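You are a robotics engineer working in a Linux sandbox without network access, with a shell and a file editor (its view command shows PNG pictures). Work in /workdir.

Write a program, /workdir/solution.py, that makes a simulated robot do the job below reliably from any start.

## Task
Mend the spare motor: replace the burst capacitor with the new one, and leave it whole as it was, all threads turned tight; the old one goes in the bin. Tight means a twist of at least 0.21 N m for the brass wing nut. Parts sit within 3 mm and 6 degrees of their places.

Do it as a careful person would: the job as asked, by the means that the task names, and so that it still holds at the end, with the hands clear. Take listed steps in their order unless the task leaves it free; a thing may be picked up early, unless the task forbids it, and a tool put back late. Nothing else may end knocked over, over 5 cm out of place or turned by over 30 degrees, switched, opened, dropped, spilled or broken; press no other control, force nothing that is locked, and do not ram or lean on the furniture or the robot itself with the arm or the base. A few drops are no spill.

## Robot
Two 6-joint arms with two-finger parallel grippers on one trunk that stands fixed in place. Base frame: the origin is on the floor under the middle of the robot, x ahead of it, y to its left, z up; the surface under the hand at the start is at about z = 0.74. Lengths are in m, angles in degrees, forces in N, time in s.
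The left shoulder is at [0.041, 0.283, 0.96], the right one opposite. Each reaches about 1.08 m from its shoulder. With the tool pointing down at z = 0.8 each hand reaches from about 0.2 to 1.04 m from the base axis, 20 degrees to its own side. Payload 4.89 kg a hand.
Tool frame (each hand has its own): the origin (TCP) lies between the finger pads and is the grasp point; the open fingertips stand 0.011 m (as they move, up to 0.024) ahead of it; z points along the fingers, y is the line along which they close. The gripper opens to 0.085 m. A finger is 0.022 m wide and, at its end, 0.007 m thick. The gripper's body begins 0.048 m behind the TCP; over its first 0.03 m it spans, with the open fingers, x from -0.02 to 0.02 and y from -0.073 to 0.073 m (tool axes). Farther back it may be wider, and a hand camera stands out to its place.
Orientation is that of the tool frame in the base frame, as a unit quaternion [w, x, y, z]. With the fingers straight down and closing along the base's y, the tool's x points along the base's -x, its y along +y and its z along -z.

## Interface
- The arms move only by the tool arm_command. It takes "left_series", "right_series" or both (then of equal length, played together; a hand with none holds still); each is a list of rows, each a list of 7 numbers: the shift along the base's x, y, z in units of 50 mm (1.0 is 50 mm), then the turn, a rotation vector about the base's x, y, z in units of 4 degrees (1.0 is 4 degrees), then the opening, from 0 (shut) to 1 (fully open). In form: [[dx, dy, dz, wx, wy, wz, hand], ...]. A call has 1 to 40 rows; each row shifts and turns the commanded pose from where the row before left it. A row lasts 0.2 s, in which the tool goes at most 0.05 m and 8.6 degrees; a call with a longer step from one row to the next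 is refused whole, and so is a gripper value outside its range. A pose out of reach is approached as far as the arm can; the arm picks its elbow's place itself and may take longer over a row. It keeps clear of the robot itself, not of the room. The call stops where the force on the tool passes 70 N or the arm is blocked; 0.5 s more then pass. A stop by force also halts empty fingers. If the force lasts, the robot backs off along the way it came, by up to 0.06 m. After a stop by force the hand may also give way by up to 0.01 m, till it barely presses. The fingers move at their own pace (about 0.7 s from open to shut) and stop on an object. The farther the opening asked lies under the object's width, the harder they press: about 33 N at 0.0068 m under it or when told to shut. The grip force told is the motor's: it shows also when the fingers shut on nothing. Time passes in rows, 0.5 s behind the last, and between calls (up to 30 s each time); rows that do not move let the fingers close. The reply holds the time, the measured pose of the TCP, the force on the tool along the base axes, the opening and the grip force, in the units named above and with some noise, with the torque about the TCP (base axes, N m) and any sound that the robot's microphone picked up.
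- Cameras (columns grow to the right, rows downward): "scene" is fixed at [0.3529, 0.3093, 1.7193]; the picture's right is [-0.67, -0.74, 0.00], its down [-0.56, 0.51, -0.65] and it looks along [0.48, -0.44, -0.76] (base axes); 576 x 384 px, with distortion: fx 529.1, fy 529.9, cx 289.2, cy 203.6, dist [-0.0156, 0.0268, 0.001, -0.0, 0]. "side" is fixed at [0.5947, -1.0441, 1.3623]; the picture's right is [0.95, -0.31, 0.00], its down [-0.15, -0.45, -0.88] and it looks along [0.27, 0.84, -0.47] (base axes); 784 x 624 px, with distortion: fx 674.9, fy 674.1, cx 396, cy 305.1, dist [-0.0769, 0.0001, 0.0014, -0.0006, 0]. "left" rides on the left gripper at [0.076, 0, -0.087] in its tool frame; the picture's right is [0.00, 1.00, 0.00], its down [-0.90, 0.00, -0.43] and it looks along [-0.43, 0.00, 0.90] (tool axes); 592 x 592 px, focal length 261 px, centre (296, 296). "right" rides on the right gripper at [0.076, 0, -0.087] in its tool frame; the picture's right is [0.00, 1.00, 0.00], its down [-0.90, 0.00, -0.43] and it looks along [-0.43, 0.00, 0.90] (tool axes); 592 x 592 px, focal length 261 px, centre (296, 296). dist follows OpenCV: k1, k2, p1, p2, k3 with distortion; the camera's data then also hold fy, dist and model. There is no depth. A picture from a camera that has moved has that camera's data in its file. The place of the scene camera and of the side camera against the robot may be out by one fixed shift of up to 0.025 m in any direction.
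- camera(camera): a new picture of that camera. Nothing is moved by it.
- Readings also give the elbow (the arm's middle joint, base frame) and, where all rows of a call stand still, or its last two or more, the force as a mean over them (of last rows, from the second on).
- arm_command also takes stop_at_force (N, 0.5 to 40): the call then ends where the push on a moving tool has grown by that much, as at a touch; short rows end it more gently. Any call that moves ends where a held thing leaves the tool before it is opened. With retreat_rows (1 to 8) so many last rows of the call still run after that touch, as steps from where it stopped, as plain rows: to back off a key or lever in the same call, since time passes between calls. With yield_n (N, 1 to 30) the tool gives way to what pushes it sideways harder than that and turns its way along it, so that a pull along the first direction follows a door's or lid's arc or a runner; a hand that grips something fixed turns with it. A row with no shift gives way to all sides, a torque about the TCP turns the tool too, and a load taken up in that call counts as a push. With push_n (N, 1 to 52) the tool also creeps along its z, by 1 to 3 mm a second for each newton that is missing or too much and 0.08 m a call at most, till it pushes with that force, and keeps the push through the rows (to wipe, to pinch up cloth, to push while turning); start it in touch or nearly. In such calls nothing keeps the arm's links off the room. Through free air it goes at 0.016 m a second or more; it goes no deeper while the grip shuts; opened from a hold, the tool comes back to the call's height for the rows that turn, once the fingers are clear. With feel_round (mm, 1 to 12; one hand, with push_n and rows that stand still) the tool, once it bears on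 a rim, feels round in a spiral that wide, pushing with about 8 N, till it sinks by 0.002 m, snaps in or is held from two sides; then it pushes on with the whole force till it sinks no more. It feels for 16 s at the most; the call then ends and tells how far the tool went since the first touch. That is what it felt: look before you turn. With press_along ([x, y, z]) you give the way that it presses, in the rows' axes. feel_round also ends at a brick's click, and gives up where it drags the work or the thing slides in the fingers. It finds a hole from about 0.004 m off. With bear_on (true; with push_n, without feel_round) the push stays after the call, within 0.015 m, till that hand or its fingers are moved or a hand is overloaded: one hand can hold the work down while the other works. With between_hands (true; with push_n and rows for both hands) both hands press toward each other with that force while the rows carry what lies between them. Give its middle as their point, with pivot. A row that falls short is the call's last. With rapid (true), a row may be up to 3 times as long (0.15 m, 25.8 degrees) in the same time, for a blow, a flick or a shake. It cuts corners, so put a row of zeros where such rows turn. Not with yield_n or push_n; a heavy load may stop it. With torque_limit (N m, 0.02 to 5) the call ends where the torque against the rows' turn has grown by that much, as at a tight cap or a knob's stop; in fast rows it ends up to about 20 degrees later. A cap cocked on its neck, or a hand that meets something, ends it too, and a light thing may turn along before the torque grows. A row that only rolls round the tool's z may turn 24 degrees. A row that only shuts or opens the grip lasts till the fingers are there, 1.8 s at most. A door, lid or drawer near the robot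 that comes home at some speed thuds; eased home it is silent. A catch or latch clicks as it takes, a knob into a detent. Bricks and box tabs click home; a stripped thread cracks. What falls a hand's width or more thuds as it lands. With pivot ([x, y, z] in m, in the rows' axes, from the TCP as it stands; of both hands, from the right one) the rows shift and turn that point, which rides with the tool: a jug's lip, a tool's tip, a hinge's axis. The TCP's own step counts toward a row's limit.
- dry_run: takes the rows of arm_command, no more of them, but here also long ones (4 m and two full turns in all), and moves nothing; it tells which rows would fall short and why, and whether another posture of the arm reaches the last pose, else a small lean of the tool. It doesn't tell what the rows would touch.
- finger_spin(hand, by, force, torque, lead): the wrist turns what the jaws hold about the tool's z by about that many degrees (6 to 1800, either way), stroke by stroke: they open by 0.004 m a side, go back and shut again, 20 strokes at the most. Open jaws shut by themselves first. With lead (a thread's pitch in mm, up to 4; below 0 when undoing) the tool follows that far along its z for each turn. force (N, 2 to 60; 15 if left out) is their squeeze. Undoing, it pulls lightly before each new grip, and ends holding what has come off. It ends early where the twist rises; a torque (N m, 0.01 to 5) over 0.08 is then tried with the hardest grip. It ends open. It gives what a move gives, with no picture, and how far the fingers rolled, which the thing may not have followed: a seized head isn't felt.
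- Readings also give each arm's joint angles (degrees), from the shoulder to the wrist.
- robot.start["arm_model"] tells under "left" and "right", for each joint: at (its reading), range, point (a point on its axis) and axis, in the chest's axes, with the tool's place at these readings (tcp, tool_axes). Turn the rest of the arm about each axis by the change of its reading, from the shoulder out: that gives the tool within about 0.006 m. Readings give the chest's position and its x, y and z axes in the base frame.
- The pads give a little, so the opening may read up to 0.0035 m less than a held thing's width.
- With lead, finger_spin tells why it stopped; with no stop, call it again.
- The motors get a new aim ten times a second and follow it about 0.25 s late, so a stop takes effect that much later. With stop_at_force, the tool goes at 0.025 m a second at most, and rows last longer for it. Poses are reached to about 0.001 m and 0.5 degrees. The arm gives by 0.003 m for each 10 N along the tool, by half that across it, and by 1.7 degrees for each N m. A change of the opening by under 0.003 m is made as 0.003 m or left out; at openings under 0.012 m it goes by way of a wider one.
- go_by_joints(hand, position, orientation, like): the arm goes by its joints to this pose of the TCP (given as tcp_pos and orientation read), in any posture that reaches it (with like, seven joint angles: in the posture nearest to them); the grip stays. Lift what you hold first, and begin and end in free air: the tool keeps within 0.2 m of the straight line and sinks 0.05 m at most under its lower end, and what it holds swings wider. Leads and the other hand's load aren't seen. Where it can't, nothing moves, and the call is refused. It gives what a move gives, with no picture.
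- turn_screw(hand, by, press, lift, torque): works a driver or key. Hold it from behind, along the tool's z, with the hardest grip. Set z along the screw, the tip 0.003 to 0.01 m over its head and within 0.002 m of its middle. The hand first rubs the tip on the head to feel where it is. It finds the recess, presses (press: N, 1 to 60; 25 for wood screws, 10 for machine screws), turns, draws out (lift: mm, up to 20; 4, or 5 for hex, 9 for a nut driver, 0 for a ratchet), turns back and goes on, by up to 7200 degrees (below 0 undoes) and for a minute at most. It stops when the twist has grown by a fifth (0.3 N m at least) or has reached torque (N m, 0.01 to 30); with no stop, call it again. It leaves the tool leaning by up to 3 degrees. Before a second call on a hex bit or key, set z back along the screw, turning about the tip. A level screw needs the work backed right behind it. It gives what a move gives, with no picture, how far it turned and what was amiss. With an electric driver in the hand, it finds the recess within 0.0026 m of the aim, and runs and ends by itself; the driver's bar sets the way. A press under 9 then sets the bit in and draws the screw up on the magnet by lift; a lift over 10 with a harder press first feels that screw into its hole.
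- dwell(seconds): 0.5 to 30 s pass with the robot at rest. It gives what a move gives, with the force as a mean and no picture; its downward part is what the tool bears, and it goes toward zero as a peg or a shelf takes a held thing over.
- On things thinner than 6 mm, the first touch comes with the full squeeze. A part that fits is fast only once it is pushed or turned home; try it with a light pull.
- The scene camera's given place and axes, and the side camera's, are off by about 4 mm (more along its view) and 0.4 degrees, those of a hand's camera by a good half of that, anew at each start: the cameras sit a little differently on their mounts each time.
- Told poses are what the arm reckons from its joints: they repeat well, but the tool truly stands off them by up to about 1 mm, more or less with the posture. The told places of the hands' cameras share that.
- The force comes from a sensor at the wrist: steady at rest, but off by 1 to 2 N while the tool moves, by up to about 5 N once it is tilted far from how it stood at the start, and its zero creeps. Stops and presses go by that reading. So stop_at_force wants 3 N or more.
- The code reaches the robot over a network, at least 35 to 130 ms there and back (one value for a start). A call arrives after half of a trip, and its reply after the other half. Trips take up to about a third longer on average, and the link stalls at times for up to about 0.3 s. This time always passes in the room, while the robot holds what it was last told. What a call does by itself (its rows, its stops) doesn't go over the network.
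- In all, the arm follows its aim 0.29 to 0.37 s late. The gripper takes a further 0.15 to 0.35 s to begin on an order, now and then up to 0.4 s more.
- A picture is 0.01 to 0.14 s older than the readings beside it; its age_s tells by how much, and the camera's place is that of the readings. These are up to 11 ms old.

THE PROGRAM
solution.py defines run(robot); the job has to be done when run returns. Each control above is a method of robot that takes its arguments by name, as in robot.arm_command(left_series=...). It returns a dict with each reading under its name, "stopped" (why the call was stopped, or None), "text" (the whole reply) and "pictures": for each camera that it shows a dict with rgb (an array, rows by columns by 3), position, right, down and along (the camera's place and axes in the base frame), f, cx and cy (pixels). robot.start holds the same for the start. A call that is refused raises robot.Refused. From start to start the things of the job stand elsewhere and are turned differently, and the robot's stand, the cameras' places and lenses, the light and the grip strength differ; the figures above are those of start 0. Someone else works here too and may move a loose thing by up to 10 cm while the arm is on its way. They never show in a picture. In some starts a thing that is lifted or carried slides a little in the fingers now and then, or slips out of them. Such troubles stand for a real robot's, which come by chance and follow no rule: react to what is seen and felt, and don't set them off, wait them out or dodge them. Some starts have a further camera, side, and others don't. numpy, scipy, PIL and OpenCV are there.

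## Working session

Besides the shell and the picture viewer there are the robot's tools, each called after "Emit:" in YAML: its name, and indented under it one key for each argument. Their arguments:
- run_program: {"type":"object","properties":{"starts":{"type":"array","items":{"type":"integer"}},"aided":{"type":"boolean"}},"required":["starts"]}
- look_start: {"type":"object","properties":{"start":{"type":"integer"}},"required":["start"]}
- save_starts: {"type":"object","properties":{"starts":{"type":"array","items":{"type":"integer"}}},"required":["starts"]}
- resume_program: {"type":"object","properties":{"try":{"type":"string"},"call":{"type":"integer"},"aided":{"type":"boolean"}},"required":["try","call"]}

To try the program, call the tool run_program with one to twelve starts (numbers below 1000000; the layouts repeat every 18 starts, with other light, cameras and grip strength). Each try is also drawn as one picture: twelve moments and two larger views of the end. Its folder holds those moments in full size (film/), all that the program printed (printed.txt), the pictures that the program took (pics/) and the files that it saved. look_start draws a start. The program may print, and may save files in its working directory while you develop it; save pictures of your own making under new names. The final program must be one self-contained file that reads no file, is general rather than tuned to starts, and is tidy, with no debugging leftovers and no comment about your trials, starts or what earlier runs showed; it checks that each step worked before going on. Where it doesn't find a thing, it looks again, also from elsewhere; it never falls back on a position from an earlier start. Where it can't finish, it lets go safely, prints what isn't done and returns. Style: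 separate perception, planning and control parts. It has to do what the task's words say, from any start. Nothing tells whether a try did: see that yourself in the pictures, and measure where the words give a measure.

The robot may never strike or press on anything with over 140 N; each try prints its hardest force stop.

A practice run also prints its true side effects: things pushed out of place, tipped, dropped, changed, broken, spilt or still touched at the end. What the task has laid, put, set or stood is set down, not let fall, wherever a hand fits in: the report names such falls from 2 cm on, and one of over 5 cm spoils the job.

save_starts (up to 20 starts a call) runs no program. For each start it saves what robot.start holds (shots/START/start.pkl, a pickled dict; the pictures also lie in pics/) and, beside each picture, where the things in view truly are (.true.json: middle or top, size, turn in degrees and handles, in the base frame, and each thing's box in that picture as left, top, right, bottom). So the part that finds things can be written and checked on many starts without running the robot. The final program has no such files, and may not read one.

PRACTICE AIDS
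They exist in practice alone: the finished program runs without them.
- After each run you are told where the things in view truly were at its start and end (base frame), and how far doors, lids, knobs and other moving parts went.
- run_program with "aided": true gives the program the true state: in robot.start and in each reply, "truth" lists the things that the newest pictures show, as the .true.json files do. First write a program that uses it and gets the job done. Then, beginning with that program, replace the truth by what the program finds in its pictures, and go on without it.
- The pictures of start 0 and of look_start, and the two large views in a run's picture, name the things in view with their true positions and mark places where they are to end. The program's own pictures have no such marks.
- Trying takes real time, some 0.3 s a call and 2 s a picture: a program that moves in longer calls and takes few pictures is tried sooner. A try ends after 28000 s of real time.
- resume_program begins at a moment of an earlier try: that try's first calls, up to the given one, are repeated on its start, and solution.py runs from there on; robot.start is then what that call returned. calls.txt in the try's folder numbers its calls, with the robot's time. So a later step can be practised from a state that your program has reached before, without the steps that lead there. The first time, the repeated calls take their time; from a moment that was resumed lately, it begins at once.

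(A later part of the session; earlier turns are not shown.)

```bash
cd /workdir && for s in 265 267 273; do echo "=== $s"; grep -E "STEP|DROP|find |TROUBLE|adjusted" runs/057_start$s/log.txt | awk '/DROP/{f=1} f' | cut -c1-190 | head -40; done
```

```text
=== 265
  DROP burst capacitor [767.4 265.2 808.1] y0.1 t0 row 25/28 unit frame [ 13. 314.  67.]
  TROUBLE the burst capacitor slipped out of the fingers
STEP 7 put the burst capacitor in the bin call 223 state 27
  find bin (0.015, 0.015) [796.8 297.6 738.3] y81.1 t0 [0.51] 0.2s ERR [-0.2  1.6 -1.7] 0.1
  find burst capacitor (0.015, 0.015) [766.8 263.9 745.7] y-174.6 t1 [0.56, 0.55, 0.47, 0.46] 5.8s ERR [-0.8  0.5  1.7] -174.6
STEP 8 seat the new capacitor call 231 state 8
  find new capacitor (0.015, 0.015) [ 692.  -276.5  741.1] y-7.7 t0 [0.6, 0.6] 0.2s ERR [0.6 0.4 1.1] 71.3
  adjusted new capacitor [ 691.9 -276.6  741.1] y-7.7 t0 [0.51] 0.2s ERR [0.6 0.4 1.1] 71.3
  adjusted new capacitor [ 691.6 -276.6  741.1] y-78.7 t0 [0.72] 0.1s ERR [0.3 0.4 1.1] 0.3
  DROP new capacitor [ 692.  -277.2  760.7] y-78.7 t0 row 0/23 unit frame [ -64. -228.   20.]
  TROUBLE the new capacitor slipped out of the fingers
STEP 8 seat the new capacitor call 253 state 28
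  find new capacitor (0.015, 0.015) [745.4 -63.4 756.5] y-129.7 t6 [0.39, 0.35, 0.34, 0.33] 6.2s ERR [105.3 -36.6  42.3] -131.7
  adjusted new capacitor None [0.11] 0.2s 
  TROUBLE the new capacitor is not where it was
STEP 8 seat the new capacitor call 264 state 48
  find new capacitor (0.015, 0.015) [746.9 -91.3 847. ] y91.6 t111 [0.38, 0.37, 0.36, 0.35] 7.0s ERR [104.6 -24.4  67.2] 89.6
  adjusted new capacitor None [0.12] 0.1s 
  TROUBLE the new capacitor is not where it was
STEP 8 seat the new capacitor call 273 state 68
  find new capacitor (0.015, 0.015) [763.8 -45.5 757.2] y108.9 t15 [0.4, 0.38, 0.37, 0.32] 6.6s ERR [110.7 -29.6  41.5] 106.9
  adjusted new capacitor None [0.19] 0.2s 
  TROUBLE the new capacitor is not where it was
STEP 8 seat the new capacitor call 284 state 88
  find new capacitor (0.015, 0.015) [760.  -58.6 765. ] y7.8 t17 [0.37, 0.35, 0.35, 0.34] 5.6s ERR [110.8 -24.4  48.9] 5.8
  adjusted new capacitor None [0.19] 0.2s 
  TROUBLE the new capacitor is not where it was
STEP 8 seat the new capacitor call 295 state 108
  find new capacitor (0.015, 0.015) [745.3 -59.6 759. ] y-132.1 t15 [0.4, 0.37, 0.37, 0.34] 5.8s ERR [105.  -25.5  43.4] -134.1
  adjusted new capacitor None [0.13] 0.2s 
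  TROUBLE the new capacitor is not where it was
STEP 8 seat the new capacitor call 306 state 128
  find new capacitor (0.015, 0.015) [745.8  -6.8 773.3] y-88.2 t24 [0.35, 0.35, 0.35, 0.35] 7.5s ERR [104.4  -4.3  55.2] -90.2
  adjusted new capacitor None [0.08] 0.2s 
  TROUBLE the new capacitor is not where it was
STEP 8 seat the new capacitor call 317 state 148
  find new capacitor (0.015, 0.015) [745.6 -38.  762.7] y116.4 t1 [0.38, 0.38, 0.36, 0.34] 8.0s ERR [104.1 -15.1  48.7] 114.4
  adjusted new capacitor None [0.09] 0.2s 
  TROUBLE the new capacitor is not where it was
=== 267
  DROP burst capacitor [790.5 183.8 807.3] y-0.1 t0 row 22/29 unit frame [-65. 235.  67.]
  TROUBLE the burst capacitor slipped out of the fingers
STEP 7 put the burst capacitor in the bin call 222 state 27
  find bin (0.015, 0.015) [874.6 293.  738.9] y-67.2 t0 [0.69] 0.3s ERR [ 1.6  0.  -1.1] -0.2
  find burst capacitor (0.015, 0.015) None [0.27, 0.19, 0.19, 0.19] 4.8s 
  find burst capacitor (0.13, 0.13) [775.8 165.6 762.8] y-164.9 t92 [0.5, 0.45, 0.45, 0.43] 24.1s ERR [ 1.5 -1.9  1.1] 139.1
  find burst capacitor (0.015, 0.015) [726.   92.8 763.1] y43.0 t89 [0.55, 0.54, 0.54, 0.54] 5.5s ERR [6.1 5.  3.4] -13.0
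  find burst capacitor (0.015, 0.015) [725.8  92.7 763.5] y43.3 t90 [0.53, 0.53, 0.53, 0.53] 4.3s ERR [5.9 4.8 3.6] -12.7
  adjusted burst capacitor [775.8 164.8 764.2] y-112.3 t90 [0.42] 0.1s ERR [ 1.3 -2.6  3.6] -168.3
  find burst capacitor (0.015, 0.015) [733.3 -50.8 739.8] y4.0 t0 [0.43, 0.29, 0.13] 0.6s ERR [-0.3 -0.3 -0.2] -129.0
  adjusted burst capacitor [734.2 -50.9 739.8] y3.6 t0 [0.4] 0.1s ERR [ 0.6 -0.4 -0.2] -129.4
  DROP burst capacitor [833.7 193.5 807.2] y1.1 t0 row 15/21 unit frame [-21. 244.  67.]
  TROUBLE the burst capacitor slipped out of the fingers
STEP 7 put the burst capacitor in the bin call 281 state 47
  find bin (0.015, 0.015) [874.4 293.4 738.6] y-67.3 t0 [0.78] 0.2s ERR [ 1.4  0.4 -1.4] -0.3
  find burst capacitor (0.015, 0.015) None [0.19, 0.14, 0.11, 0.1] 4.7s 
  find burst capacitor (0.13, 0.13) [801.7 188.6 764.5] y-152.8 t92 [0.44, 0.42, 0.42, 0.41] 24.2s ERR [ 1.9  3.1 -0.4] -18.8
  find burst capacitor (0.015, 0.015) [740.7 124.4 763.8] y64.9 t90 [0.49, 0.49, 0.45, 0.45] 4.5s ERR [7.4 8.7 0.7] -161.1
  find burst capacitor (0.015, 0.015) [740.7 124.2 763.5] y65.9 t90 [0.5, 0.49, 0.46, 0.45] 4.5s ERR [7.5 8.6 0.6] -160.1
  adjusted burst capacitor [801.8 187.2 764.2] y-153.7 t90 [0.4] 0.1s ERR [1.7 1.9 0.5] -19.7
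  find burst capacitor (0.015, 0.015) [748.  -49.2 740. ] y2.6 t0 [0.36, 0.25, 0.14, 0.11] 1.0s ERR [ 0.  -0.5  0. ] 63.6
  adjusted burst capacitor [748.5 -49.2 740. ] y-0.4 t0 [0.35] 0.1s ERR [ 0.5 -0.5  0. ] 60.6
  find bin (0.12, 0.12) [874.7 291.3 739.9] y-67.4 t0 [0.6, 0.45, 0.18] 0.3s ERR [ 1.7 -1.7 -0.1] -0.4
  find burst capacitor (0.015, 0.015) None [0.29, 0.29, 0.28, 0.28] 1.1s 
  find burst capacitor (0.13, 0.13) None [0.29, 0.29, 0.28, 0.28] 5.2s 
  find burst capacitor (0.3, 0.55) [874.5 290.6 743.3] y11.5 t0 [0.53, 0.53, 0.49, 0.46] 3.3s ERR [ 0.1 -0.4 -0.7] 90.5
  find burst capacitor (0.015, 0.015) [877.4 290.8 743.5] y2.0 t0 [0.32, 0.32, 0.31, 0.31] 1.1s ERR [ 3.  -0.2 -0.5] 81.0
STEP 8 seat the new capacitor call 363 state 8
  find new capacitor (0.015, 0.015) [ 858.5 -284.3  740.3] y-1.5 t0 [0.62, 0.62] 0.2s ERR [-0.1  0.1  0.3] 133.5
  adjusted new capacitor [ 858.5 -284.4  740.3] y-1.5 t0 [0.56] 0.2s ERR [-0.1  0.   0.3] 133.5
  adjusted new capacitor [ 858.3 -284.   740.3] y-135.9 t0 [0.73] 0.1s ERR [-0.3  0.4  0.3] -0.9
  DROP new capacitor [ 772.6 -248.4  802. ] y-135.9 t0 row 8/37 unit frame [ -82. -198.   61.]
  TROUBLE the new capacitor slipped out of the fingers
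STEP 8 seat the new capacitor call 386 state 28
  find new capacitor (0.015, 0.015) [866.9 -45.9 764. ] y-0.6 t17 [0.37, 0.36, 0.36, 0.35] 6.0s ERR [119.2  21.3  47.8] -2.6
  adjusted new capacitor None [0.18] 0.1s 
  TROUBLE the new capacitor is not where it was
STEP 8 seat the new capacitor call 397 state 48
  find new capacitor (0.015, 0.015) [864.4 -49.5 748.1] y95.5 t8 [0.39, 0.37, 0.37, 0.34] 5.0s ERR [122.8  25.9  33.7] 93.5
  adjusted new capacitor None [0.21] 0.2s 
=== 273
  DROP burst capacitor [ 688.4 -150.4  808.1] y0.2 t0 row 4/23 unit frame [-66.  -0.  67.]
  TROUBLE the burst capacitor slipped out of the fingers
STEP 7 put the burst capacitor in the bin call 218 state 27
  find bin (0.015, 0.015) [689.4 131.3 738.4] y-61.9 t0 [0.62] 0.2s ERR [ 0.4  0.3 -1.6] 0.1
  find burst capacitor (0.015, 0.015) None [0.24, 0.18, 0.16, 0.15] 6.3s 
  find burst capacitor (0.13, 0.13) [ 623.7 -190.   759.8] y-176.8 t88 [0.6, 0.54, 0.53, 0.49] 26.3s ERR [-1.5 -2.5  0. ] 179.2
  find burst capacitor (0.015, 0.015) [ 535.1 -191.9  761.7] y-4.2 t90 [0.57, 0.57, 0.18, 0.16] 0.9s ERR [ 6.3 -1.5  0.8] -8.2
  find burst capacitor (0.015, 0.015) [ 535.  -191.6  761.7] y4.3 t89 [0.59, 0.59, 0.21, 0.16] 0.9s ERR [ 6.3 -1.3  1. ] 0.3
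  adjusted burst capacitor [ 623.3 -189.   762.8] y179.3 t91 [0.56] 0.1s ERR [-1.9 -1.7  0.9] 175.3
  find burst capacitor (0.015, 0.015) [ 654.5 -426.7  739.5] y-82.3 t0 [0.56, 0.55, 0.55, 0.45] 4.7s ERR [-0.6  0.2 -0.5] -1.3
  adjusted burst capacitor [ 655.1 -426.5  739.5] y-80.9 t0 [0.59] 0.1s ERR [ 0.1  0.4 -0.5] 0.1
  DROP burst capacitor [ 660.6 -331.3  783.2] y-67.3 t0 row 5/38 unit frame [ -94. -181.   42.]
  TROUBLE the burst capacitor slipped out of the fingers
STEP 7 put the burst capacitor in the bin call 273 state 47
  find bin (0.015, 0.015) [689.5 131.5 738.4] y-61.9 t0 [0.66] 0.2s ERR [ 0.5  0.5 -1.6] 0.1
  find burst capacitor (0.015, 0.015) [ 677.3 -262.6  772. ] y-85.7 t112 [0.34, 0.33, 0.32, 0.3] 3.9s ERR [  0.7 -12.7  -7.3] 18.3
  TROUBLE the capacitor that was found is the new one
STEP 7 put the burst capacitor in the bin call 288 state 67
  find bin (0.015, 0.015) [689.4 131.3 738.4] y-61.9 t0 [0.62] 0.2s ERR [ 0.4  0.3 -1.6] 0.1
  find burst capacitor (0.015, 0.015) [ 645.  -213.8  739.8] y2.7 t0 [0.58, 0.58, 0.15, 0.14] 0.8s ERR [-23.3  80.3  26.8] 106.7
  TROUBLE the capacitor that was found is the new one
STEP 7 put the burst capacitor in the bin call 301 state 87
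  find bin (0.015, 0.015) [689.5 131.3 738.5] y-62.0 t0 [0.6] 0.2s ERR [ 0.5  0.3 -1.5] 0.0
  find burst capacitor (0.015, 0.015) [ 680.9 -255.1  762.3] y-102.8 t90 [0.58, 0.58, 0.22, 0.21] 0.8s ERR [ 0.3 -7.8  1.4] 1.2
  find burst capacitor (0.015, 0.015) [ 680.8 -255.5  761.9] y-102.4 t90 [0.58, 0.58, 0.2, 0.16] 0.7s ERR [ 0.2 -8.3  0.6] 1.6
  adjusted burst capacitor [ 659.  -340.3  761.8] y73.3 t90 [0.64] 0.1s ERR [2.6 0.4 0.6] 177.3
  find burst capacitor (0.015, 0.015) [ 636.4 -414.7  739.1] y-103.1 t0 [0.49, 0.48, 0.48, 0.48] 4.8s ERR [-0.1  0.1 -0.9] -0.1
  adjusted burst capacitor [ 636.9 -414.8  739.1] y-102.0 t0 [0.54] 0.1s ERR [ 0.3 -0.  -0.9] 1.0
  find bin (0.12, 0.12) [688.8 132.6 740.8] y-61.9 t0 [0.66, 0.53, 0.48, 0.48] 0.4s ERR [-0.2  1.6  0.8] 0.1
  find burst capacitor (0.015, 0.015) [689.4 132.9 744.3] y0.8 t0 [0.5, 0.5, 0.47, 0.47] 0.2s ERR [ 0.4 -0.1  0.3] 0.8
STEP 8 seat the new capacitor call 367 state 8
  find new capacitor (0.015, 0.015) [ 645.2 -213.9  739.9] y-1.9 t0 [0.55, 0.55, 0.06] 0.7s ERR [-0.7 -0.4 -0.1] -122.9
  adjusted new capacitor [ 645.2 -213.8  739.9] y-1.9 t0 [0.52] 0.2s ERR [-0.6 -0.3 -0.1] -122.9
  adjusted new capacitor [ 645.2 -213.9  739.9] y121.1 t0 [0.74] 0.1s ERR [-0.6 -0.4 -0.1] 0.1
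  DROP new capacitor [ 713.3 -173.4  806.8] y45.6 t0 row 13/20 unit frame [-41. -23.  66.]
  TROUBLE the new capacitor slipped out of the fingers
STEP 8 seat the new capacitor call 390 state 28
  find new capacitor (0.015, 0.015) [ 743.8 -147.3  775.6] y-136.4 t19 [0.35, 0.31, 0.3, 0.22] 6.1s ERR [125.5  34.6  61. ] -147.4
  adjusted new capacitor None [0.1] 0.2s 
  TROUBLE the new capacitor is not where it was
```

```bash
cd /workdir && for s in 270 271; do echo "=== $s"; grep -E "STEP|DROP|find |TROUBLE|adjusted" runs/057_start$s/log.txt | awk '/STEP 8/{f=1} f' | cut -c1-190 | head -32; grep -n "find hood" runs/057_start$s/log.txt | head -3 | cut -c1-190; done
```

```text
=== 270
STEP 8 seat the new capacitor call 290 state 8
  find new capacitor (0.015, 0.015) [ 776.6 -315.7  740.1] y1.0 t0 [0.57, 0.57] 0.2s ERR [ 0.2 -0.3  0.1] 44.0
  adjusted new capacitor [ 776.8 -315.5  740.1] y1.0 t0 [0.5] 0.2s ERR [ 0.3 -0.1  0.1] 44.0
  adjusted new capacitor [ 776.8 -315.5  740.1] y-43.0 t0 [0.72] 0.1s ERR [ 0.3 -0.1  0.1] -0.0
  DROP new capacitor [ 755.4 -267.1  784.5] y-37.7 t0 row 4/20 unit frame [-100. -166.   44.]
  TROUBLE the new capacitor slipped out of the fingers
STEP 8 seat the new capacitor call 313 state 28
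  find new capacitor (0.015, 0.015) [ 755.5 -267.5  739.6] y-3.4 t0 [0.53, 0.53, 0.08] 0.7s ERR [-0.  -0.2 -0.4] 34.6
  adjusted new capacitor [ 755.5 -267.3  739.6] y-3.4 t0 [0.51] 0.2s ERR [ 0.1 -0.1 -0.4] 34.6
  adjusted new capacitor [ 755.4 -267.3  739.6] y-37.6 t0 [0.69] 0.1s ERR [-0.  -0.  -0.4] 0.4
  DROP new capacitor [ 754.9 -171.8  783.8] y-16.3 t0 row 6/18 unit frame [-100.  -71.   43.]
  TROUBLE the new capacitor slipped out of the fingers
STEP 8 seat the new capacitor call 334 state 48
  find new capacitor (0.015, 0.015) None [0.03, 0.02, 0.0, 0.0] 2.9s 
  find new capacitor (0.13, 0.13) [ 830.9 -324.5  868.3] y-68.0 t148 [0.48, 0.39, 0.36, 0.35] 23.2s ERR [157.9  40.4  67.1] 146.0
  find new capacitor (0.015, 0.015) [ 877.  -314.   759.2] y-90.8 t88 [0.34, 0.33, 0.32, 0.31] 5.4s ERR [184.6  16.7   0.4] 123.2
  find hood (0.015, 0.015) None [0.74, 0.24] 1.3s 
  find hood (0.13, 0.13) None [0.74, 0.74, 0.29, 0.28] 22.4s 
  find hood (0.3, 0.55) None [0.67, 0.46, 0.41, 0.4] 52.3s 
  find hood (0.3, 0.55) None [0.71, 0.38, 0.38, 0.36] 40.3s 
  find hood (0.3, 0.55) None [0.65, 0.42, 0.35, 0.34] 45.6s 
  TROUBLE the hood is not to be seen
STEP 8 seat the new capacitor call 378 state 68
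  find new capacitor (0.015, 0.015) None [0.29, 0.28, 0.28, 0.28] 4.1s 
  find new capacitor (0.13, 0.13) [ 879.8 -464.6  776.5] y92.6 t108 [0.37, 0.37, 0.34, 0.34] 14.2s ERR [185.1 -40.    1. ] -53.4
  find new capacitor (0.015, 0.015) [ 879.6 -463.9  762.5] y88.6 t93 [0.39, 0.38, 0.38, 0.31] 4.4s ERR [184.8 -36.8   0.1] -57.4
  find hood (0.015, 0.015) None [0.73, 0.23] 0.9s 
  find hood (0.13, 0.13) None [0.73, 0.73, 0.29, 0.27] 15.0s 
  find hood (0.3, 0.55) None [0.69, 0.43, 0.36, 0.36] 43.0s 
  find hood (0.3, 0.55) None [0.71, 0.41, 0.4, 0.37] 41.2s 
  find hood (0.3, 0.55) None [0.64, 0.42, 0.35, 0.34] 42.0s 
  TROUBLE the hood is not to be seen
182:  find hood (0.015, 0.015) [ 854.8 -100.6  848.8] y0.1 t0 [0.77, 0.32, 0.31, 0.27] 1.5s ERR [-0.2 -0.6  0.8] 0.1
416:  find hood (0.015, 0.015) None [0.74, 0.24] 1.3s 
417:  find hood (0.13, 0.13) None [0.74, 0.74, 0.29, 0.28] 22.4s 
=== 271
STEP 8 seat the new capacitor call 326 state 8
  find new capacitor (0.015, 0.015) [ 735.6 -425.8  740.8] y-0.2 t0 [0.49, 0.49] 0.2s ERR [0.3 0.1 0.8] 110.8
  adjusted new capacitor [ 735.6 -425.6  740.8] y-0.2 t0 [0.49] 0.2s ERR [0.3 0.2 0.8] 110.8
  adjusted new capacitor [ 735.3 -425.7  740.8] y-110.1 t0 [0.69] 0.1s ERR [-0.   0.1  0.8] 0.9
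  DROP new capacitor [ 739.4 -296.   784.3] y-86.6 t0 row 8/28 unit frame [-115. -196.   43.]
  TROUBLE the new capacitor slipped out of the fingers
STEP 8 seat the new capacitor call 348 state 28
  find new capacitor (0.015, 0.015) None [0.03, 0.03, 0.0, 0.0] 3.0s 
  find new capacitor (0.13, 0.13) [ 827.2 -320.2  823.6] y-106.8 t89 [0.44, 0.43, 0.4, 0.33] 23.3s ERR [ 322.8 -212.4  803.9] -18.8
  find new capacitor (0.015, 0.015) [ 842.7 -313.7  767.7] y-98.8 t94 [0.4, 0.4, 0.39, 0.35] 7.7s ERR [ 339.1 -205.8  744.5] -10.8
  find hood (0.015, 0.015) None [0.82, 0.28] 1.4s 
  find hood (0.13, 0.13) None [0.82, 0.82, 0.28, 0.28] 19.4s 
  find hood (0.3, 0.55) None [0.64, 0.39, 0.35, 0.34] 49.6s 
  find hood (0.3, 0.55) None [0.64, 0.4, 0.38, 0.36] 38.5s 
  find hood (0.3, 0.55) None [0.65, 0.43, 0.33, 0.32] 41.0s 
  TROUBLE the hood is not to be seen
STEP 8 seat the new capacitor call 392 state 48
  find new capacitor (0.015, 0.015) [ 843.4 -313.9  769.3] y-96.4 t93 [0.4, 0.37, 0.34, 0.33] 3.7s ERR [ 339.2 -206.1  746.8] -8.4
  find hood (0.015, 0.015) None [0.84, 0.3] 1.0s 
  find hood (0.13, 0.13) None [0.84, 0.84, 0.3, 0.3] 14.5s 
  find hood (0.3, 0.55) None [0.64, 0.38, 0.36, 0.34] 45.3s 
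  find hood (0.3, 0.55) None [0.64, 0.38, 0.36, 0.34] 39.5s 
  find hood (0.3, 0.55) None [0.66, 0.43, 0.36, 0.34] 41.3s 
  TROUBLE the hood is not to be seen
STEP 8 seat the new capacitor call 433 state 68
  find new capacitor (0.015, 0.015) [ 843.  -402.4  764.2] y86.9 t89 [0.41, 0.41, 0.37, 0.35] 4.2s ERR [ 339.1 -198.2  744.5] 174.9
  find hood (0.015, 0.015) None [0.83, 0.29] 1.1s 
  find hood (0.13, 0.13) None [0.83, 0.83, 0.31, 0.31] 14.0s 
  find hood (0.3, 0.55) None [0.69, 0.38, 0.37, 0.36] 43.8s 
  find hood (0.3, 0.55) None [0.64, 0.38, 0.36, 0.34] 36.7s 
  find hood (0.3, 0.55) None [0.65, 0.43, 0.34, 0.34] 44.3s 
  TROUBLE the hood is not to be seen
188:  find hood (0.015, 0.015) [ 854.7 -100.2  849. ] y0.1 t0 [0.81, 0.24, 0.24, 0.22] 1.5s ERR [-0.3 -0.2  1. ] 0.1
428:  find hood (0.015, 0.015) None [0.82, 0.28] 1.4s 
429:  find hood (0.13, 0.13) None [0.82, 0.82, 0.28, 0.28] 19.4s 
```

```bash
cd /workdir && for s in 274 269; do echo "=== $s"; grep -E "STEP|DROP|find |TROUBLE|adjusted" runs/057_start$s/log.txt | awk '/DROP/{f=1} f' | cut -c1-190 | head -60; done
```

```text
=== 274
  DROP burst capacitor [655.4  -6.7 783.7] y0.1 t0 row 9/29 unit frame [-99.  44.  43.]
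  TROUBLE the burst capacitor slipped out of the fingers
STEP 7 put the burst capacitor in the bin call 228 state 27
  find bin (0.015, 0.015) [838.5 279.  738.8] y-88.1 t0 [0.54] 0.2s ERR [ 0.5  1.  -1.2] 0.9
  find burst capacitor (0.015, 0.015) [655.2  -5.8 738.7] y0.9 t1 [0.6, 0.6, 0.12] 0.7s ERR [ 0.6 -0.2 -1.3] 0.9
  find burst capacitor (0.015, 0.015) [655.   -5.5 739.2] y1.3 t1 [0.59, 0.59, 0.12] 0.6s ERR [ 0.3  0.  -0.8] 1.3
  adjusted burst capacitor [655.   -6.4 739.2] y1.7 t1 [0.55] 0.1s ERR [ 0.3 -0.8 -0.8] 1.7
  DROP burst capacitor [711.6  82.2 783.2] y1.0 t1 row 8/22 unit frame [-43. 133.  43.]
  TROUBLE the burst capacitor slipped out of the fingers
STEP 7 put the burst capacitor in the bin call 261 state 47
  find bin (0.015, 0.015) [838.5 279.8 739. ] y-88.3 t0 [0.49] 0.2s ERR [-0.5  0.8 -1. ] 0.7
  find burst capacitor (0.015, 0.015) None [0.31, 0.31, 0.21, 0.19] 7.0s 
  find burst capacitor (0.13, 0.13) [757.2 173.7 740.1] y2.3 t0 [0.53, 0.53, 0.26, 0.23] 9.0s ERR [0.2 0.1 0.1] -2.7
  find burst capacitor (0.015, 0.015) [756.5 173.6 739.3] y6.2 t1 [0.58, 0.58, 0.19, 0.17] 0.8s ERR [-0.1  0.  -0.7] 1.2
  find burst capacitor (0.015, 0.015) [756.6 173.9 739.6] y6.1 t1 [0.55, 0.55, 0.17, 0.16] 0.8s ERR [-0.1  0.3 -0.4] 1.1
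  adjusted burst capacitor [756.4 173.2 739.6] y6.8 t1 [0.53] 0.1s ERR [-0.3 -0.4 -0.4] 1.8
  find bin (0.12, 0.12) [839.9 277.9 739.6] y-89.3 t0 [0.64, 0.56, 0.24] 0.3s ERR [ 0.9 -1.1 -0.4] -0.3
  find burst capacitor (0.015, 0.015) [840.9 277.5 743.4] y-0.1 t0 [0.6, 0.58, 0.58, 0.55] 0.3s ERR [ 0.9  0.6 -0.6] 0.9
STEP 8 seat the new capacitor call 300 state 8
  find new capacitor (0.015, 0.015) [ 800.6 -253.8  740.3] y-2.9 t0 [0.62, 0.62] 0.1s ERR [-0.4  0.4  0.3] -63.9
  adjusted new capacitor [ 800.6 -253.9  740.3] y-2.9 t0 [0.52] 0.2s ERR [-0.4  0.3  0.3] -63.9
  adjusted new capacitor [ 800.2 -253.6  740.3] y60.7 t0 [0.73] 0.1s ERR [-0.8  0.6  0.3] -0.3
  DROP new capacitor [ 655.4 -144.7  783.6] y30.4 t0 row 16/29 unit frame [-100.  -94.   43.]
  TROUBLE the new capacitor slipped out of the fingers
STEP 8 seat the new capacitor call 322 state 28
  find new capacitor (0.015, 0.015) None [0.04, 0.03, 0.0, 0.0] 2.8s 
  find new capacitor (0.13, 0.13) [ 741.9 -122.7  777.9] y77.4 t94 [0.39, 0.39, 0.35, 0.34] 25.5s ERR [  61.8 -136.4  751.6] 82.4
  find new capacitor (0.015, 0.015) None [0.33, 0.31, 0.31, 0.31] 7.1s 
  find new capacitor (0.13, 0.13) None [0.42, 0.37, 0.35, 0.34] 25.2s 
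  find new capacitor (0.3, 0.55) [937.9 461.5 858.6] y76.9 t134 [0.52, 0.52, 0.51, 0.51] 46.5s ERR [263.8 433.8 802. ] 81.9
  find new capacitor (0.015, 0.015) None [0.05, 0.04, 0.04, 0.04] 3.4s 
  find new capacitor (0.13, 0.13) None [0.27, 0.26, 0.26, 0.26] 26.2s 
  find new capacitor (0.3, 0.55) [939.5 464.1 855.8] y65.8 t134 [0.5, 0.5, 0.49, 0.39] 37.4s ERR [264.8 436.5 799.2] 70.8
  TROUBLE the new capacitor does not show clearly
STEP 8 seat the new capacitor call 354 state 48
  find new capacitor (0.015, 0.015) None [0.05, 0.05, 0.04, 0.04] 2.9s 
  find new capacitor (0.13, 0.13) None [0.26, 0.26, 0.25, 0.25] 22.2s 
  find new capacitor (0.3, 0.55) [933.9 460.7 858.8] y87.4 t134 [0.5, 0.5, 0.5, 0.47] 37.8s ERR [258.7 433.3 802.2] 92.4
  find new capacitor (0.015, 0.015) None [0.05, 0.04, 0.04, 0.03] 2.3s 
  find new capacitor (0.13, 0.13) None [0.27, 0.25, 0.25, 0.25] 20.9s 
  find new capacitor (0.3, 0.55) [950.6 492.1 829.2] y61.6 t131 [0.51, 0.5, 0.5, 0.39] 29.1s ERR [286.2 462.8 774.4] 66.6
  find new capacitor (0.015, 0.015) None [0.16, 0.1, 0.1, 0.07] 3.3s 
  find new capacitor (0.13, 0.13) [882.7 687.1 792. ] y-61.1 t7 [0.5, 0.44, 0.27, 0.26] 12.3s ERR [203.3 619.2 816.6] -56.1
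  TROUBLE the new capacitor does not show clearly
STEP 8 seat the new capacitor call 387 state 68
  find new capacitor (0.015, 0.015) None [0.08, 0.06, 0.06, 0.06] 3.4s 
  find new capacitor (0.13, 0.13) [820.4 866.4 799. ] y-76.0 t29 [0.42, 0.37, 0.35, 0.21] 16.8s ERR [145.2 781.7 817.9] -71.0
  find new capacitor (0.015, 0.015) None [0.08, 0.07, 0.03, 0.03] 2.4s 
  find new capacitor (0.13, 0.13) [730.2 985.5 842.3] y26.1 t90 [0.45, 0.39, 0.36, 0.26] 14.9s ERR [ 94.9 939.2 819.1] 31.1
  find new capacitor (0.015, 0.015) None [0.11, 0.09, 0.08, 0.06] 4.7s 
  find new capacitor (0.13, 0.13) [ 683.  1177.1  742.8] y-71.8 t2 [0.37, 0.3, 0.3, 0.28] 23.9s ERR [   1.7 1117.1  767.7] -66.8
  TROUBLE the new capacitor does not show clearly
STEP 8 seat the new capacitor call 400 state 88
  find new capacitor (0.015, 0.015) None [0.25, 0.24, 0.24, 0.23] 6.3s 
  find new capacitor (0.13, 0.13) None [0.28, 0.27, 0.26, 0.26] 18.7s 
  find new capacitor (0.3, 0.55) [927.  457.9 861.2] y77.4 t132 [0.51, 0.51, 0.5, 0.45] 38.5s ERR [257.3 429.9 805.4] 82.4
  find new capacitor (0.015, 0.015) None [0.05, 0.04, 0.01, 0.01] 1.6s 
  find new capacitor (0.13, 0.13) None [0.28, 0.26, 0.26, 0.24] 18.6s 
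  find new capacitor (0.3, 0.55) [936.6 463.9 856. ] y59.6 t132 [0.51, 0.51, 0.51, 0.44] 36.4s ERR [268.5 435.4 800.3] 64.6
  find new capacitor (0.015, 0.015) None [0.05, 0.04, 0.04, 0.04] 2.8s 
=== 269
  DROP burst capacitor [763.9 247.9 801.6] y-0.4 t0 row 17/26 unit frame [-92. 198.  61.]
  TROUBLE the burst capacitor slipped out of the fingers
STEP 7 put the burst capacitor in the bin call 226 state 27
  find bin (0.015, 0.015) [868.4 363.4 737.8] y84.1 t0 [0.71] 0.3s ERR [ 0.4 -0.6 -2.2] 0.1
  find burst capacitor (0.015, 0.015) [763.1 247.9 738.4] y0.5 t0 [0.56, 0.56, 0.11] 0.7s ERR [-0.5 -0.2 -1.6] 0.5
  find burst capacitor (0.015, 0.015) [763.  247.8 738.6] y-0.2 t0 [0.55, 0.55, 0.11] 0.7s ERR [-0.6 -0.3 -1.4] -0.2
  adjusted burst capacitor [762.8 247.3 738.6] y-1.0 t0 [0.46] 0.1s ERR [-0.8 -0.7 -1.4] -1.0
  DROP burst capacitor [823.3 313.4 806. ] y-0.7 t0 row 6/10 unit frame [-33. 264.  66.]
  TROUBLE the burst capacitor slipped out of the fingers
STEP 7 put the burst capacitor in the bin call 254 state 47
  find bin (0.015, 0.015) [868.3 363.5 738. ] y84.1 t0 [0.59] 0.2s ERR [ 0.3 -0.5 -2. ] 0.1
  find burst capacitor (0.015, 0.015) [799.8 318.3 787.7] y5.7 t90 [0.38, 0.36, 0.35, 0.34] 6.7s ERR [-49.  -41.3  21.4] -61.3
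STEP 8 seat the new capacitor call 264 state 8
  find new capacitor (0.015, 0.015) [ 856.9 -218.9  740.3] y-10.9 t0 [0.76, 0.76] 0.2s ERR [-0.  -0.5  0.3] 2.1
  adjusted new capacitor [ 857.  -218.8  740.3] y-10.9 t0 [0.73] 0.2s ERR [ 0.1 -0.3  0.3] 2.1
  adjusted new capacitor [ 857.  -218.9  740.3] y-13.7 t0 [0.68] 0.1s ERR [ 0.1 -0.5  0.3] -0.7
  DROP new capacitor [ 818.8 -189.5  783.8] y-13.7 t0 row 3/30 unit frame [ -34. -239.   43.]
  TROUBLE the new capacitor slipped out of the fingers
STEP 8 seat the new capacitor call 287 state 28
  find new capacitor (0.015, 0.015) None [0.29, 0.28, 0.25, 0.25] 5.0s 
  find new capacitor (0.13, 0.13) [ 809.6 -179.9  762.8] y104.7 t89 [0.63, 0.3, 0.29, 0.26] 8.6s ERR [0.2 1.6 3.2] 166.7
  find new capacitor (0.015, 0.015) [ 769.  -102.4  762.3] y-49.9 t90 [0.65, 0.65, 0.17, 0.17] 0.9s ERR [ 4.5 -6.4  2.4] 12.1
  find hood (0.015, 0.015) [ 726.  -203.3  741.1] y4.7 t0 [0.76] 0.4s ERR [ 0.  -0.3  1.1] -0.3
  adjusted hood [ 726.2 -203.5  741.1] y4.7 t0 [0.73] 0.1s ERR [ 0.2 -0.5  1.1] -0.3
  find new capacitor (0.015, 0.015) [ 768.9 -102.4  762.2] y-50.3 t90 [0.67, 0.66, 0.17, 0.16] 0.9s ERR [ 4.5 -6.3  2.2] 11.7
  adjusted new capacitor [ 809.7 -179.8  762.7] y105.7 t90 [0.56] 0.1s ERR [0.4 1.7 2.2] 167.7
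  TROUBLE the right hand was stopped in row 5 (right hand): the force on the tool changed by as much as was asked; the commanded pose now lies on the row's line, as far along as the tool got
STEP 8 seat the new capacitor call 328 state 48
  find new capacitor (0.015, 0.015) [ 769.  -102.3  762.6] y-50.1 t90 [0.66, 0.66, 0.15, 0.15] 0.9s ERR [ 4.5 -6.3  2.7] 11.9
  adjusted new capacitor [ 809.9 -180.   763.3] y105.5 t90 [0.57] 0.1s ERR [0.5 1.4 2.7] 167.5
  TROUBLE the right hand was stopped in row 6 (right hand): the force on the tool changed by as much as was asked; the commanded pose now lies on the row's line, as far along as the tool got
STEP 8 seat the new capacitor call 339 state 68
  find new capacitor (0.015, 0.015) [ 768.9 -102.3  762.3] y-50.4 t89 [0.66, 0.66, 0.17, 0.15] 0.8s ERR [ 4.4 -6.3  2.6] 11.6
  adjusted new capacitor [ 809.8 -180.   763.3] y105.7 t91 [0.57] 0.1s ERR [0.5 1.5 2.5] 167.7
  TROUBLE the right hand was stopped in row 6 (right hand): the force on the tool changed by as much as was asked; the commanded pose now lies on the row's line, as far along as the tool got
STEP 8 seat the new capacitor call 350 state 88
  find new capacitor (0.015, 0.015) [ 769.1 -102.3  762.2] y-49.5 t89 [0.67, 0.66, 0.16, 0.14] 0.7s ERR [ 4.5 -6.3  2.7] 12.5
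  adjusted new capacitor [ 809.4 -179.9  763.5] y104.8 t91 [0.58] 0.1s ERR [0.1 1.6 2.5] 166.8
  TROUBLE the right hand was stopped in row 7 (right hand): the force on the tool changed by as much as was asked; the commanded pose now lies on the row's line, as far along as the tool got
STEP 8 seat the new capacitor call 361 state 108
  find new capacitor (0.015, 0.015) [ 768.9 -102.4  762.2] y-49.8 t90 [0.66, 0.66, 0.16, 0.14] 0.7s ERR [ 4.4 -6.3  2.3] 12.2
  adjusted new capacitor [ 809.7 -179.8  762.8] y105.2 t90 [0.58] 0.1s ERR [0.3 1.6 2.2] 167.2
  TROUBLE the right hand was stopped in row 7 (right hand): the force on the tool changed by as much as was asked; the commanded pose now lies on the row's line, as far along as the tool got
STEP 8 seat the new capacitor call 372 state 128
  find new capacitor (0.015, 0.015) [ 769.  -102.4  762.3] y-50.3 t90 [0.68, 0.68, 0.15, 0.14] 0.7s ERR [ 4.5 -6.4  2.2] 11.7
  adjusted new capacitor [ 809.7 -180.1  762.7] y105.6 t90 [0.56] 0.1s ERR [0.4 1.4 2.2] 167.6
  find new capacitor (0.015, 0.015) [731.   48.9 739.8] y7.9 t0 [0.54, 0.54] 0.2s ERR [-0.5 -0.7 -0.2] 144.9
  adjusted new capacitor [731.3  48.9 739.8] y7.9 t0 [0.49] 0.2s ERR [-0.3 -0.8 -0.2] 144.9
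  adjusted new capacitor [731.2  49.1 739.8] y-137.9 t0 [0.62] 0.1s ERR [-0.3 -0.5 -0.2] -0.9
  DROP new capacitor [732.9  50.2 783.4] y-46.3 t0 row 14/28 unit frame [-122.    1.   43.]
  TROUBLE the new capacitor slipped out of the fingers
STEP 8 seat the new capacitor call 415 state 148
  find new capacitor (0.015, 0.015) [732.9  50.1 739.4] y-0.4 t0 [0.53, 0.53, 0.08] 0.6s ERR [-0.6 -0.5 -0.6] 44.6
  adjusted new capacitor [732.9  50.1 739.4] y-0.4 t0 [0.48] 0.2s ERR [-0.6 -0.5 -0.6] 44.6
  adjusted new capacitor [732.9  50.  739.4] y-45.2 t0 [0.67] 0.1s ERR [-0.5 -0.6 -0.6] -0.2
  find new capacitor (0.015, 0.015) [854.4  49.  763.6] y-0.0 t0 [0.7, 0.7, 0.66, 0.37] 0.2s ERR [-0.6 -1.  -0.4] -0.0
```

```bash
cd /workdir && cat dev/slips.py; python dev/slips.py 30 2>&1 | cut -c1-220 | tail -70; cat src/a_base.py | sed -n 100,232p
```

```text
import glob,re,sys,os
n=0;tot=0
for f in sorted(glob.glob('/workdir/runs/*/log.txt')):
    L=open(f).read().split('\n'); run=f.split('/')[-2]
    if int(run[:3])<int(sys.argv[1]): continue
    if not any(l.startswith('STEP 0') for l in L): continue
    tot+=1; step=None
    for i,l in enumerate(L):
        if l.startswith('STEP'): step=l.split()[1]
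        if 'TROUBLE' in l and ('slipped' in l or 'left the tool' in l):
            if any('DROP' in x for x in L[i-3:i]): continue
            p=[x for x in L[i-3:i] if ' p=[' in x][-1]
            m=re.search(r'^(\d+) \w (\S+) p=\[([^]]*)\]',p); h=re.search(r'h=([-0-9.]+)',p)
            later=[x for x in L[i+1:] if x.startswith('STEP')]
            same=sum(1 for x in later if x.split()[1]==step)
            print(run,step,l[14:32],m.group(2)[-28:],m.group(3),h and h.group(1),'retries',same,'next' if any(x.split()[1]!=step for x in later) else 'END'); n+=1
print(n,tot)
041_start8 2 right wing nut sli ut>park>set_down>bring>creep  634.1 -208.   782.1 -134.9 retries 1 next
041_start9 3 left wing nut slip remove_nut>lift 753.8   5.5 946.  28.7 retries 1 next
042_start10 2 right wing nut sli t>park>set_down>bring>travel  693.5 -155.6  909.7 -6.9 retries 1 next
045_start200 7 left hand was stop scrap_old>lift 755.   -0.7 880.4 30.9 retries 0 END
047_start204 2 right wing nut sli t>park>set_down>bring>travel  751.9 -278.8  823.6 -93.2 retries 1 next
047_start204 7 burst capacitor sl scrap_old>bring>travel 639.1 -10.9 911.5 63.8 retries 5 END
047_start205 13 left wing nut slip fit_nut>insert>bring>travel 754.4 -22.4 961.9 44.4 retries 5 next
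047_start206 8 new capacitor slip seat_new>insert>bring>travel 648.7 -63.3 907.7 58.9 retries 1 next
047_start207 11 hood slipped out o fit_hood>insert>bring>travel 644.7 214.1 971.1 50.6 retries 1 next
047_start210 8 new capacitor slip seat_new>insert>bring>travel  840.2 -395.4  906.1 57.4 retries 1 next
047_start213 3 left wing nut slip t>park>set_down>bring>travel 732.8  58.  925.7 8.3 retries 1 next
047_start213 8 new capacitor slip seat_new>insert>bring>travel  838.2 -249.5  906.1 58.1 retries 1 next
047_start214 3 left wing nut slip t>park>set_down>bring>travel 683.2 107.8 798.2 -119.5 retries 1 next
047_start214 11 hood slipped out o fit_hood>insert>bring>travel 694.9 263.3 966.4 45.7 retries 1 next
050_start0 2 right wing nut sli f>park>set_down>bring>travel  741.8 -160.9  821.3 -104.5 retries 1 next
050_start2 2 right wing nut sli t>park>set_down>bring>travel  633.8 -108.8  933.2 14.3 retries 1 next
050_start6 2 right wing nut sli f>park>set_down>bring>travel  754.7 -238.2  944.3 37.4 retries 1 next
050_start6 8 new capacitor slip seat_new>insert>bring>travel  617.7 -154.7  906.3 58.2 retries 0 END
052_start232 7 burst capacitor sl scrap_old>bring>creep 808.1 155.1 865.9 12.5 retries 1 next
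052_start234 8 new capacitor slip seat_new>insert>bring>travel 835.6 -99.  887.3 37.9 retries 2 next
052_start237 8 new capacitor slip seat_new>insert>lower  755.5 -149.6  860.  -2.8 retries 5 END
053_start239 7 burst capacitor sl scrap_old>bring>travel 704.4  71.6 866.8 18.8 retries 1 next
053_start239 8 new capacitor slip seat_new>insert>bring>travel 805.    0.5 886.3 38.5 retries 1 next
053_start242 2 right wing nut sli t>park>set_down>bring>travel  632.9 -209.2  819.1 -98.6 retries 1 next
054_start245 8 new capacitor slip seat_new>insert>bring>travel 759.   23.8 869.3 19.1 retries 2 END
054_start247 8 new capacitor slip seat_new>insert>bring>travel  653.3 -104.3  866.9 19.0 retries 1 next
054_start247 12 right wing nut sli fit_nut>insert>bring>travel  636.7 -149.8  821.  -96.3 retries 1 next
054_start248 2 right wing nut sli t>park>set_down>bring>travel  719.  -192.6  838.  -79.6 retries 1 next
054_start248 7 burst capacitor sl scrap_old>bring>travel 790.8 129.4 891.4 42.7 retries 5 END
054_start248 7 burst capacitor sl scrap_old>bring>travel 777.1 124.1 887.1 38.2 retries 3 END
054_start248 7 burst capacitor sl scrap_old>bring>travel 682.6 -41.  866.5 17.7 retries 1 END
054_start249 13 left wing nut slip fit_nut>insert>bring>travel 786.2  36.  929.7 13.4 retries 1 next
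054_start253 8 new capacitor slip seat_new>insert>bring>travel  744.5 -242.1  867.7 19.4 retries 1 next
056_start245 4 hood slipped out o od>park>set_down>bring>creep  744.2 -265.4  829.3 -91.6 retries 1 next
056_start245 8 new capacitor slip seat_new>insert>bring>travel 783.   17.  893.4 43.1 retries 1 next
056_start259 2 right wing nut sli t>park>set_down>bring>travel  712.8 -158.5  893.3 -23.9 retries 1 next
056_start259 12 right wing nut sli fit_nut>insert>bring>travel  733.5 -159.7  917.1 -0.7 retries 1 next
057_start265 8 new capacitor slip seat_new>insert>bring>travel 755.2 -49.4 889.3 40.4 retries 7 END
057_start267 8 new capacitor slip seat_new>insert>bring>travel 854.  -49.8 888.6 40.0 retries 7 END
057_start271 7 burst capacitor sl scrap_old>bring>travel 761.9 -22.2 868.9 19.2 retries 1 next
057_start274 7 burst capacitor sl scrap_old>bring>travel 796.6 214.9 891.1 42.4 retries 1 next
41 92
# under the capacitor, with x toward the motor; a fitted part's x points the same way.

TABLE_HEIGHT = 0.74     # roughly; the true height is measured
BOARD_TOP, PLATE_TOP, CAPACITOR_SEAT, CUP_RIM = 0.020, 0.023, 0.024, 0.049
TERMINAL_SEAT, TAB_TOP, TAB_Y = 0.1122, 0.122, 0.012
HOOD_SEAT, NUT_SEAT, STUD_TOP, STUD_Y = 0.108, 0.151, 0.163, 0.056
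BIN_FLOOR, BIN_HEIGHT = 0.004, 0.05
THREAD_PITCH = 1 * MM


class Block:
    """A box, or the upright cylinder inside it."""

    def __init__(self, low, high, is_round=False):
        self.low, self.high, self.is_round = np.minimum(low, high), np.maximum(low, high), is_round

    @classmethod
    def column(cls, radius, bottom, top, y=0.0):
        return cls((-radius, y - radius, bottom), (radius, y + radius, top), True)

    def distance(self, points):
        off, half = points - (self.low + self.high) / 2, (self.high - self.low) / 2
        out = np.abs(off) - half
        if self.is_round:
            out = np.c_[np.hypot(off[:, 0], off[:, 1]) - half[0], out[:, 2]]
        return np.linalg.norm(np.maximum(out, 0), axis=1) + np.minimum(out.max(1), 0)


class Part:
    """A kind of part: its shape, and how the jaws take it.

    depth is how far it has to rise to come free of its seat; up to the height sunk it has found
    its way in. The point at grip_height on its axis comes grip_depth ahead of the TCP, and the
    open fingers pass over it from hover higher up. yaws and leans map the possible turns of the
    hand to how unwelcome they are. However it lies, it can be pinched at the points in pinches,
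    best by that much of the pads (bite), and it settles upright from a tilt of up to steady.
    It is carried at least carry_height over the table.
    """

    def __init__(self, blocks, depth=0.0, sunk=0.0, width=0.0, opening=0.0, grip_height=0.0, grip_depth=0.0,
                 hover=0.03, yaws=None, leans=None, least_room=3 * MM, pinches=(), bite=0.0, steady=0,
                 carry_height=0.02):
        self.blocks, self.depth, self.sunk, self.width, self.opening = blocks, depth, sunk, width, opening
        self.grip_height, self.grip_depth, self.hover = grip_height, grip_depth, hover
        self.yaws, self.leans, self.least_room = yaws, leans, least_room
        self.pinches, self.bite, self.steady, self.carry_height = pinches, bite, steady, carry_height

    def grasps(self):
        """(cost, pose of the tool in the part's frame), the plainest first."""
        options = sorted((a + b, yaw, lean) for yaw, a in self.yaws.items() for lean, b in self.leans.items())
        for cost, yaw, lean in options:
            yield cost, upright((0, 0, self.grip_height), yaw) @ spin(y=-lean) @ FINGERS_DOWN @ shift(z=-self.grip_depth)


NUT = Part([Block.column(0.0065, 0, 0.008), Block((-0.015, -0.0015, 0.003), (0.015, 0.0015, 0.018))],
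           depth=STUD_TOP - NUT_SEAT, sunk=0.009, width=0.0125, opening=0.04, grip_height=0.006, grip_depth=0.020,
           yaws={0: 0, 180: 0}, leans={0: 0}, least_room=0.5 * MM,
           pinches=[(0, 0, 0.0145)], bite=0.004, steady=30)
HOOD = Part([Block((-0.032, -0.074, 0.034), (0.032, 0.074, 0.043)), Block.column(0.012, 0.043, 0.066),
             *(Block((side * 0.027, -0.074, 0), (side * 0.032, 0.074, 0.043)) for side in (-1, 1)),
             *(Block((-0.032, side * 0.069, 0), (0.032, side * 0.074, 0.043)) for side in (-1, 1))],
            depth=STUD_TOP - HOOD_SEAT, sunk=0.006, width=0.024, opening=0.05, grip_height=0.058, grip_depth=0.014,
            yaws={0: 0, 20: 3, -20: 3, 45: 8, -45: 8, 90: 20, -90: 20, 180: 30}, leans={0: 0, 8: 4, 16: 10},
            pinches=[(0, 0, 0.059), (0, -0.0725, 0.01), (0, 0.0725, 0.01)], bite=0.008, steady=20)
TERMINAL = Part([Block((-0.005, -0.006, 0), (0.005, 0.006, 0.026))],
                depth=TAB_TOP - TERMINAL_SEAT, sunk=0.006, width=0.010, opening=0.03, grip_height=0.019, grip_depth=0.017,
                yaws={90: 0, -90: 0}, leans={0: 0, 6: 4, -6: 4, 12: 10, -12: 10, 18: 20, -18: 20},
                pinches=[(0, 0, 0.018), (0, 0, 0.023)], bite=0.004, steady=15)
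CAPACITOR = Part([Block.column(0.0225, 0, 0.089), Block((-0.001, -0.015, 0.089), (0.001, 0.015, 0.098))],
                 depth=CUP_RIM - CAPACITOR_SEAT, sunk=0.007, width=0.045, opening=0.062, grip_height=0.076, grip_depth=0.008,
                 hover=0.045, yaws={yaw: abs(abs(yaw) - 90) / 10 for yaw in range(-180, 180, 15)},
                 leans={lean: abs(lean) / 2 for lean in range(-24, 25, 8)},
                 pinches=[(0, 0, 0.065)], bite=0.011, steady=10, carry_height=0.04)
BIN = Part([Block((-0.075, side * 0.061, 0), (0.075, side * 0.065, BIN_HEIGHT)) for side in (-1, 1)]
           + [Block((side * 0.071, -0.065, 0), (side * 0.075, 0.065, BIN_HEIGHT)) for side in (-1, 1)])

TABLE = Block((-1, -1, -0.05), (1, 1, 0))
BOARD = Block((-0.05, -0.148, 0), (0.27, 0.148, BOARD_TOP))
PLATE = Block((-0.032, -0.074, 0), (0.032, 0.074, PLATE_TOP))
GROUND = [TABLE, BOARD, PLATE]
MOTOR_BLOCKS = [
    Block((0.07, -0.045, 0), (0.11, 0.045, 0.135)),             # terminal box
    Block((0.105, -0.17, 0), (0.29, 0.14, 0.19)),               # motor
    Block.column(0.027, 0, CUP_RIM),
    *(Block.column(0.008, 0, NUT_SEAT - 0.003, y) for y in (-STUD_Y, STUD_Y)),
    *(Block.column(0.003, 0, STUD_TOP, y) for y in (-STUD_Y, STUD_Y)),
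]
TERMINAL_ROOM = Block((-0.04, -0.165, 0.06), (0.07, 0.165, 0.1))     # where the hand parks the terminals


def lead_block(side):
    """The room that a loose terminal's lead takes up."""
    return Block((0.045, side * 0.04, 0), (0.1, side * 0.13, 0.11))


class Thing:
    """One part on the bench. home is its seat on the unit; side is -1 on the right and 1 on the left.

    It is astray from when it has slipped or been missed until it is gripped again.
    """

    def __init__(self, name, part, look, home=None, side=0):
        self.name, self.part, self.look, self.side = name, part, look, side
        self.home = self.pose = home
        self.astray = False

    @property
    def height(self):
        """How far it is above its seat."""
        return self.pose[2, 3] - self.home[2, 3]

    @property
    def at_home(self):
        """Whether it is on its seat, all the way down or not."""
        if self.home is None or self.pose is None or self.has_fallen:
            return False
        return np.hypot(*(self.pose - self.home)[:2, 3]) < 5 * MM and -0.02 < self.height < self.part.depth

    @property
    def has_fallen(self):
        return tilt(self.pose) > 65

    @property
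    def has_entered(self):
        return self.at_home and self.height <= self.part.sunk

    @property
    def is_seated(self):
        return self.at_home and self.height <= 4 * MM


Load = namedtuple("Load", "thing grip")    # grip: the thing's pose in the tool's frame
```

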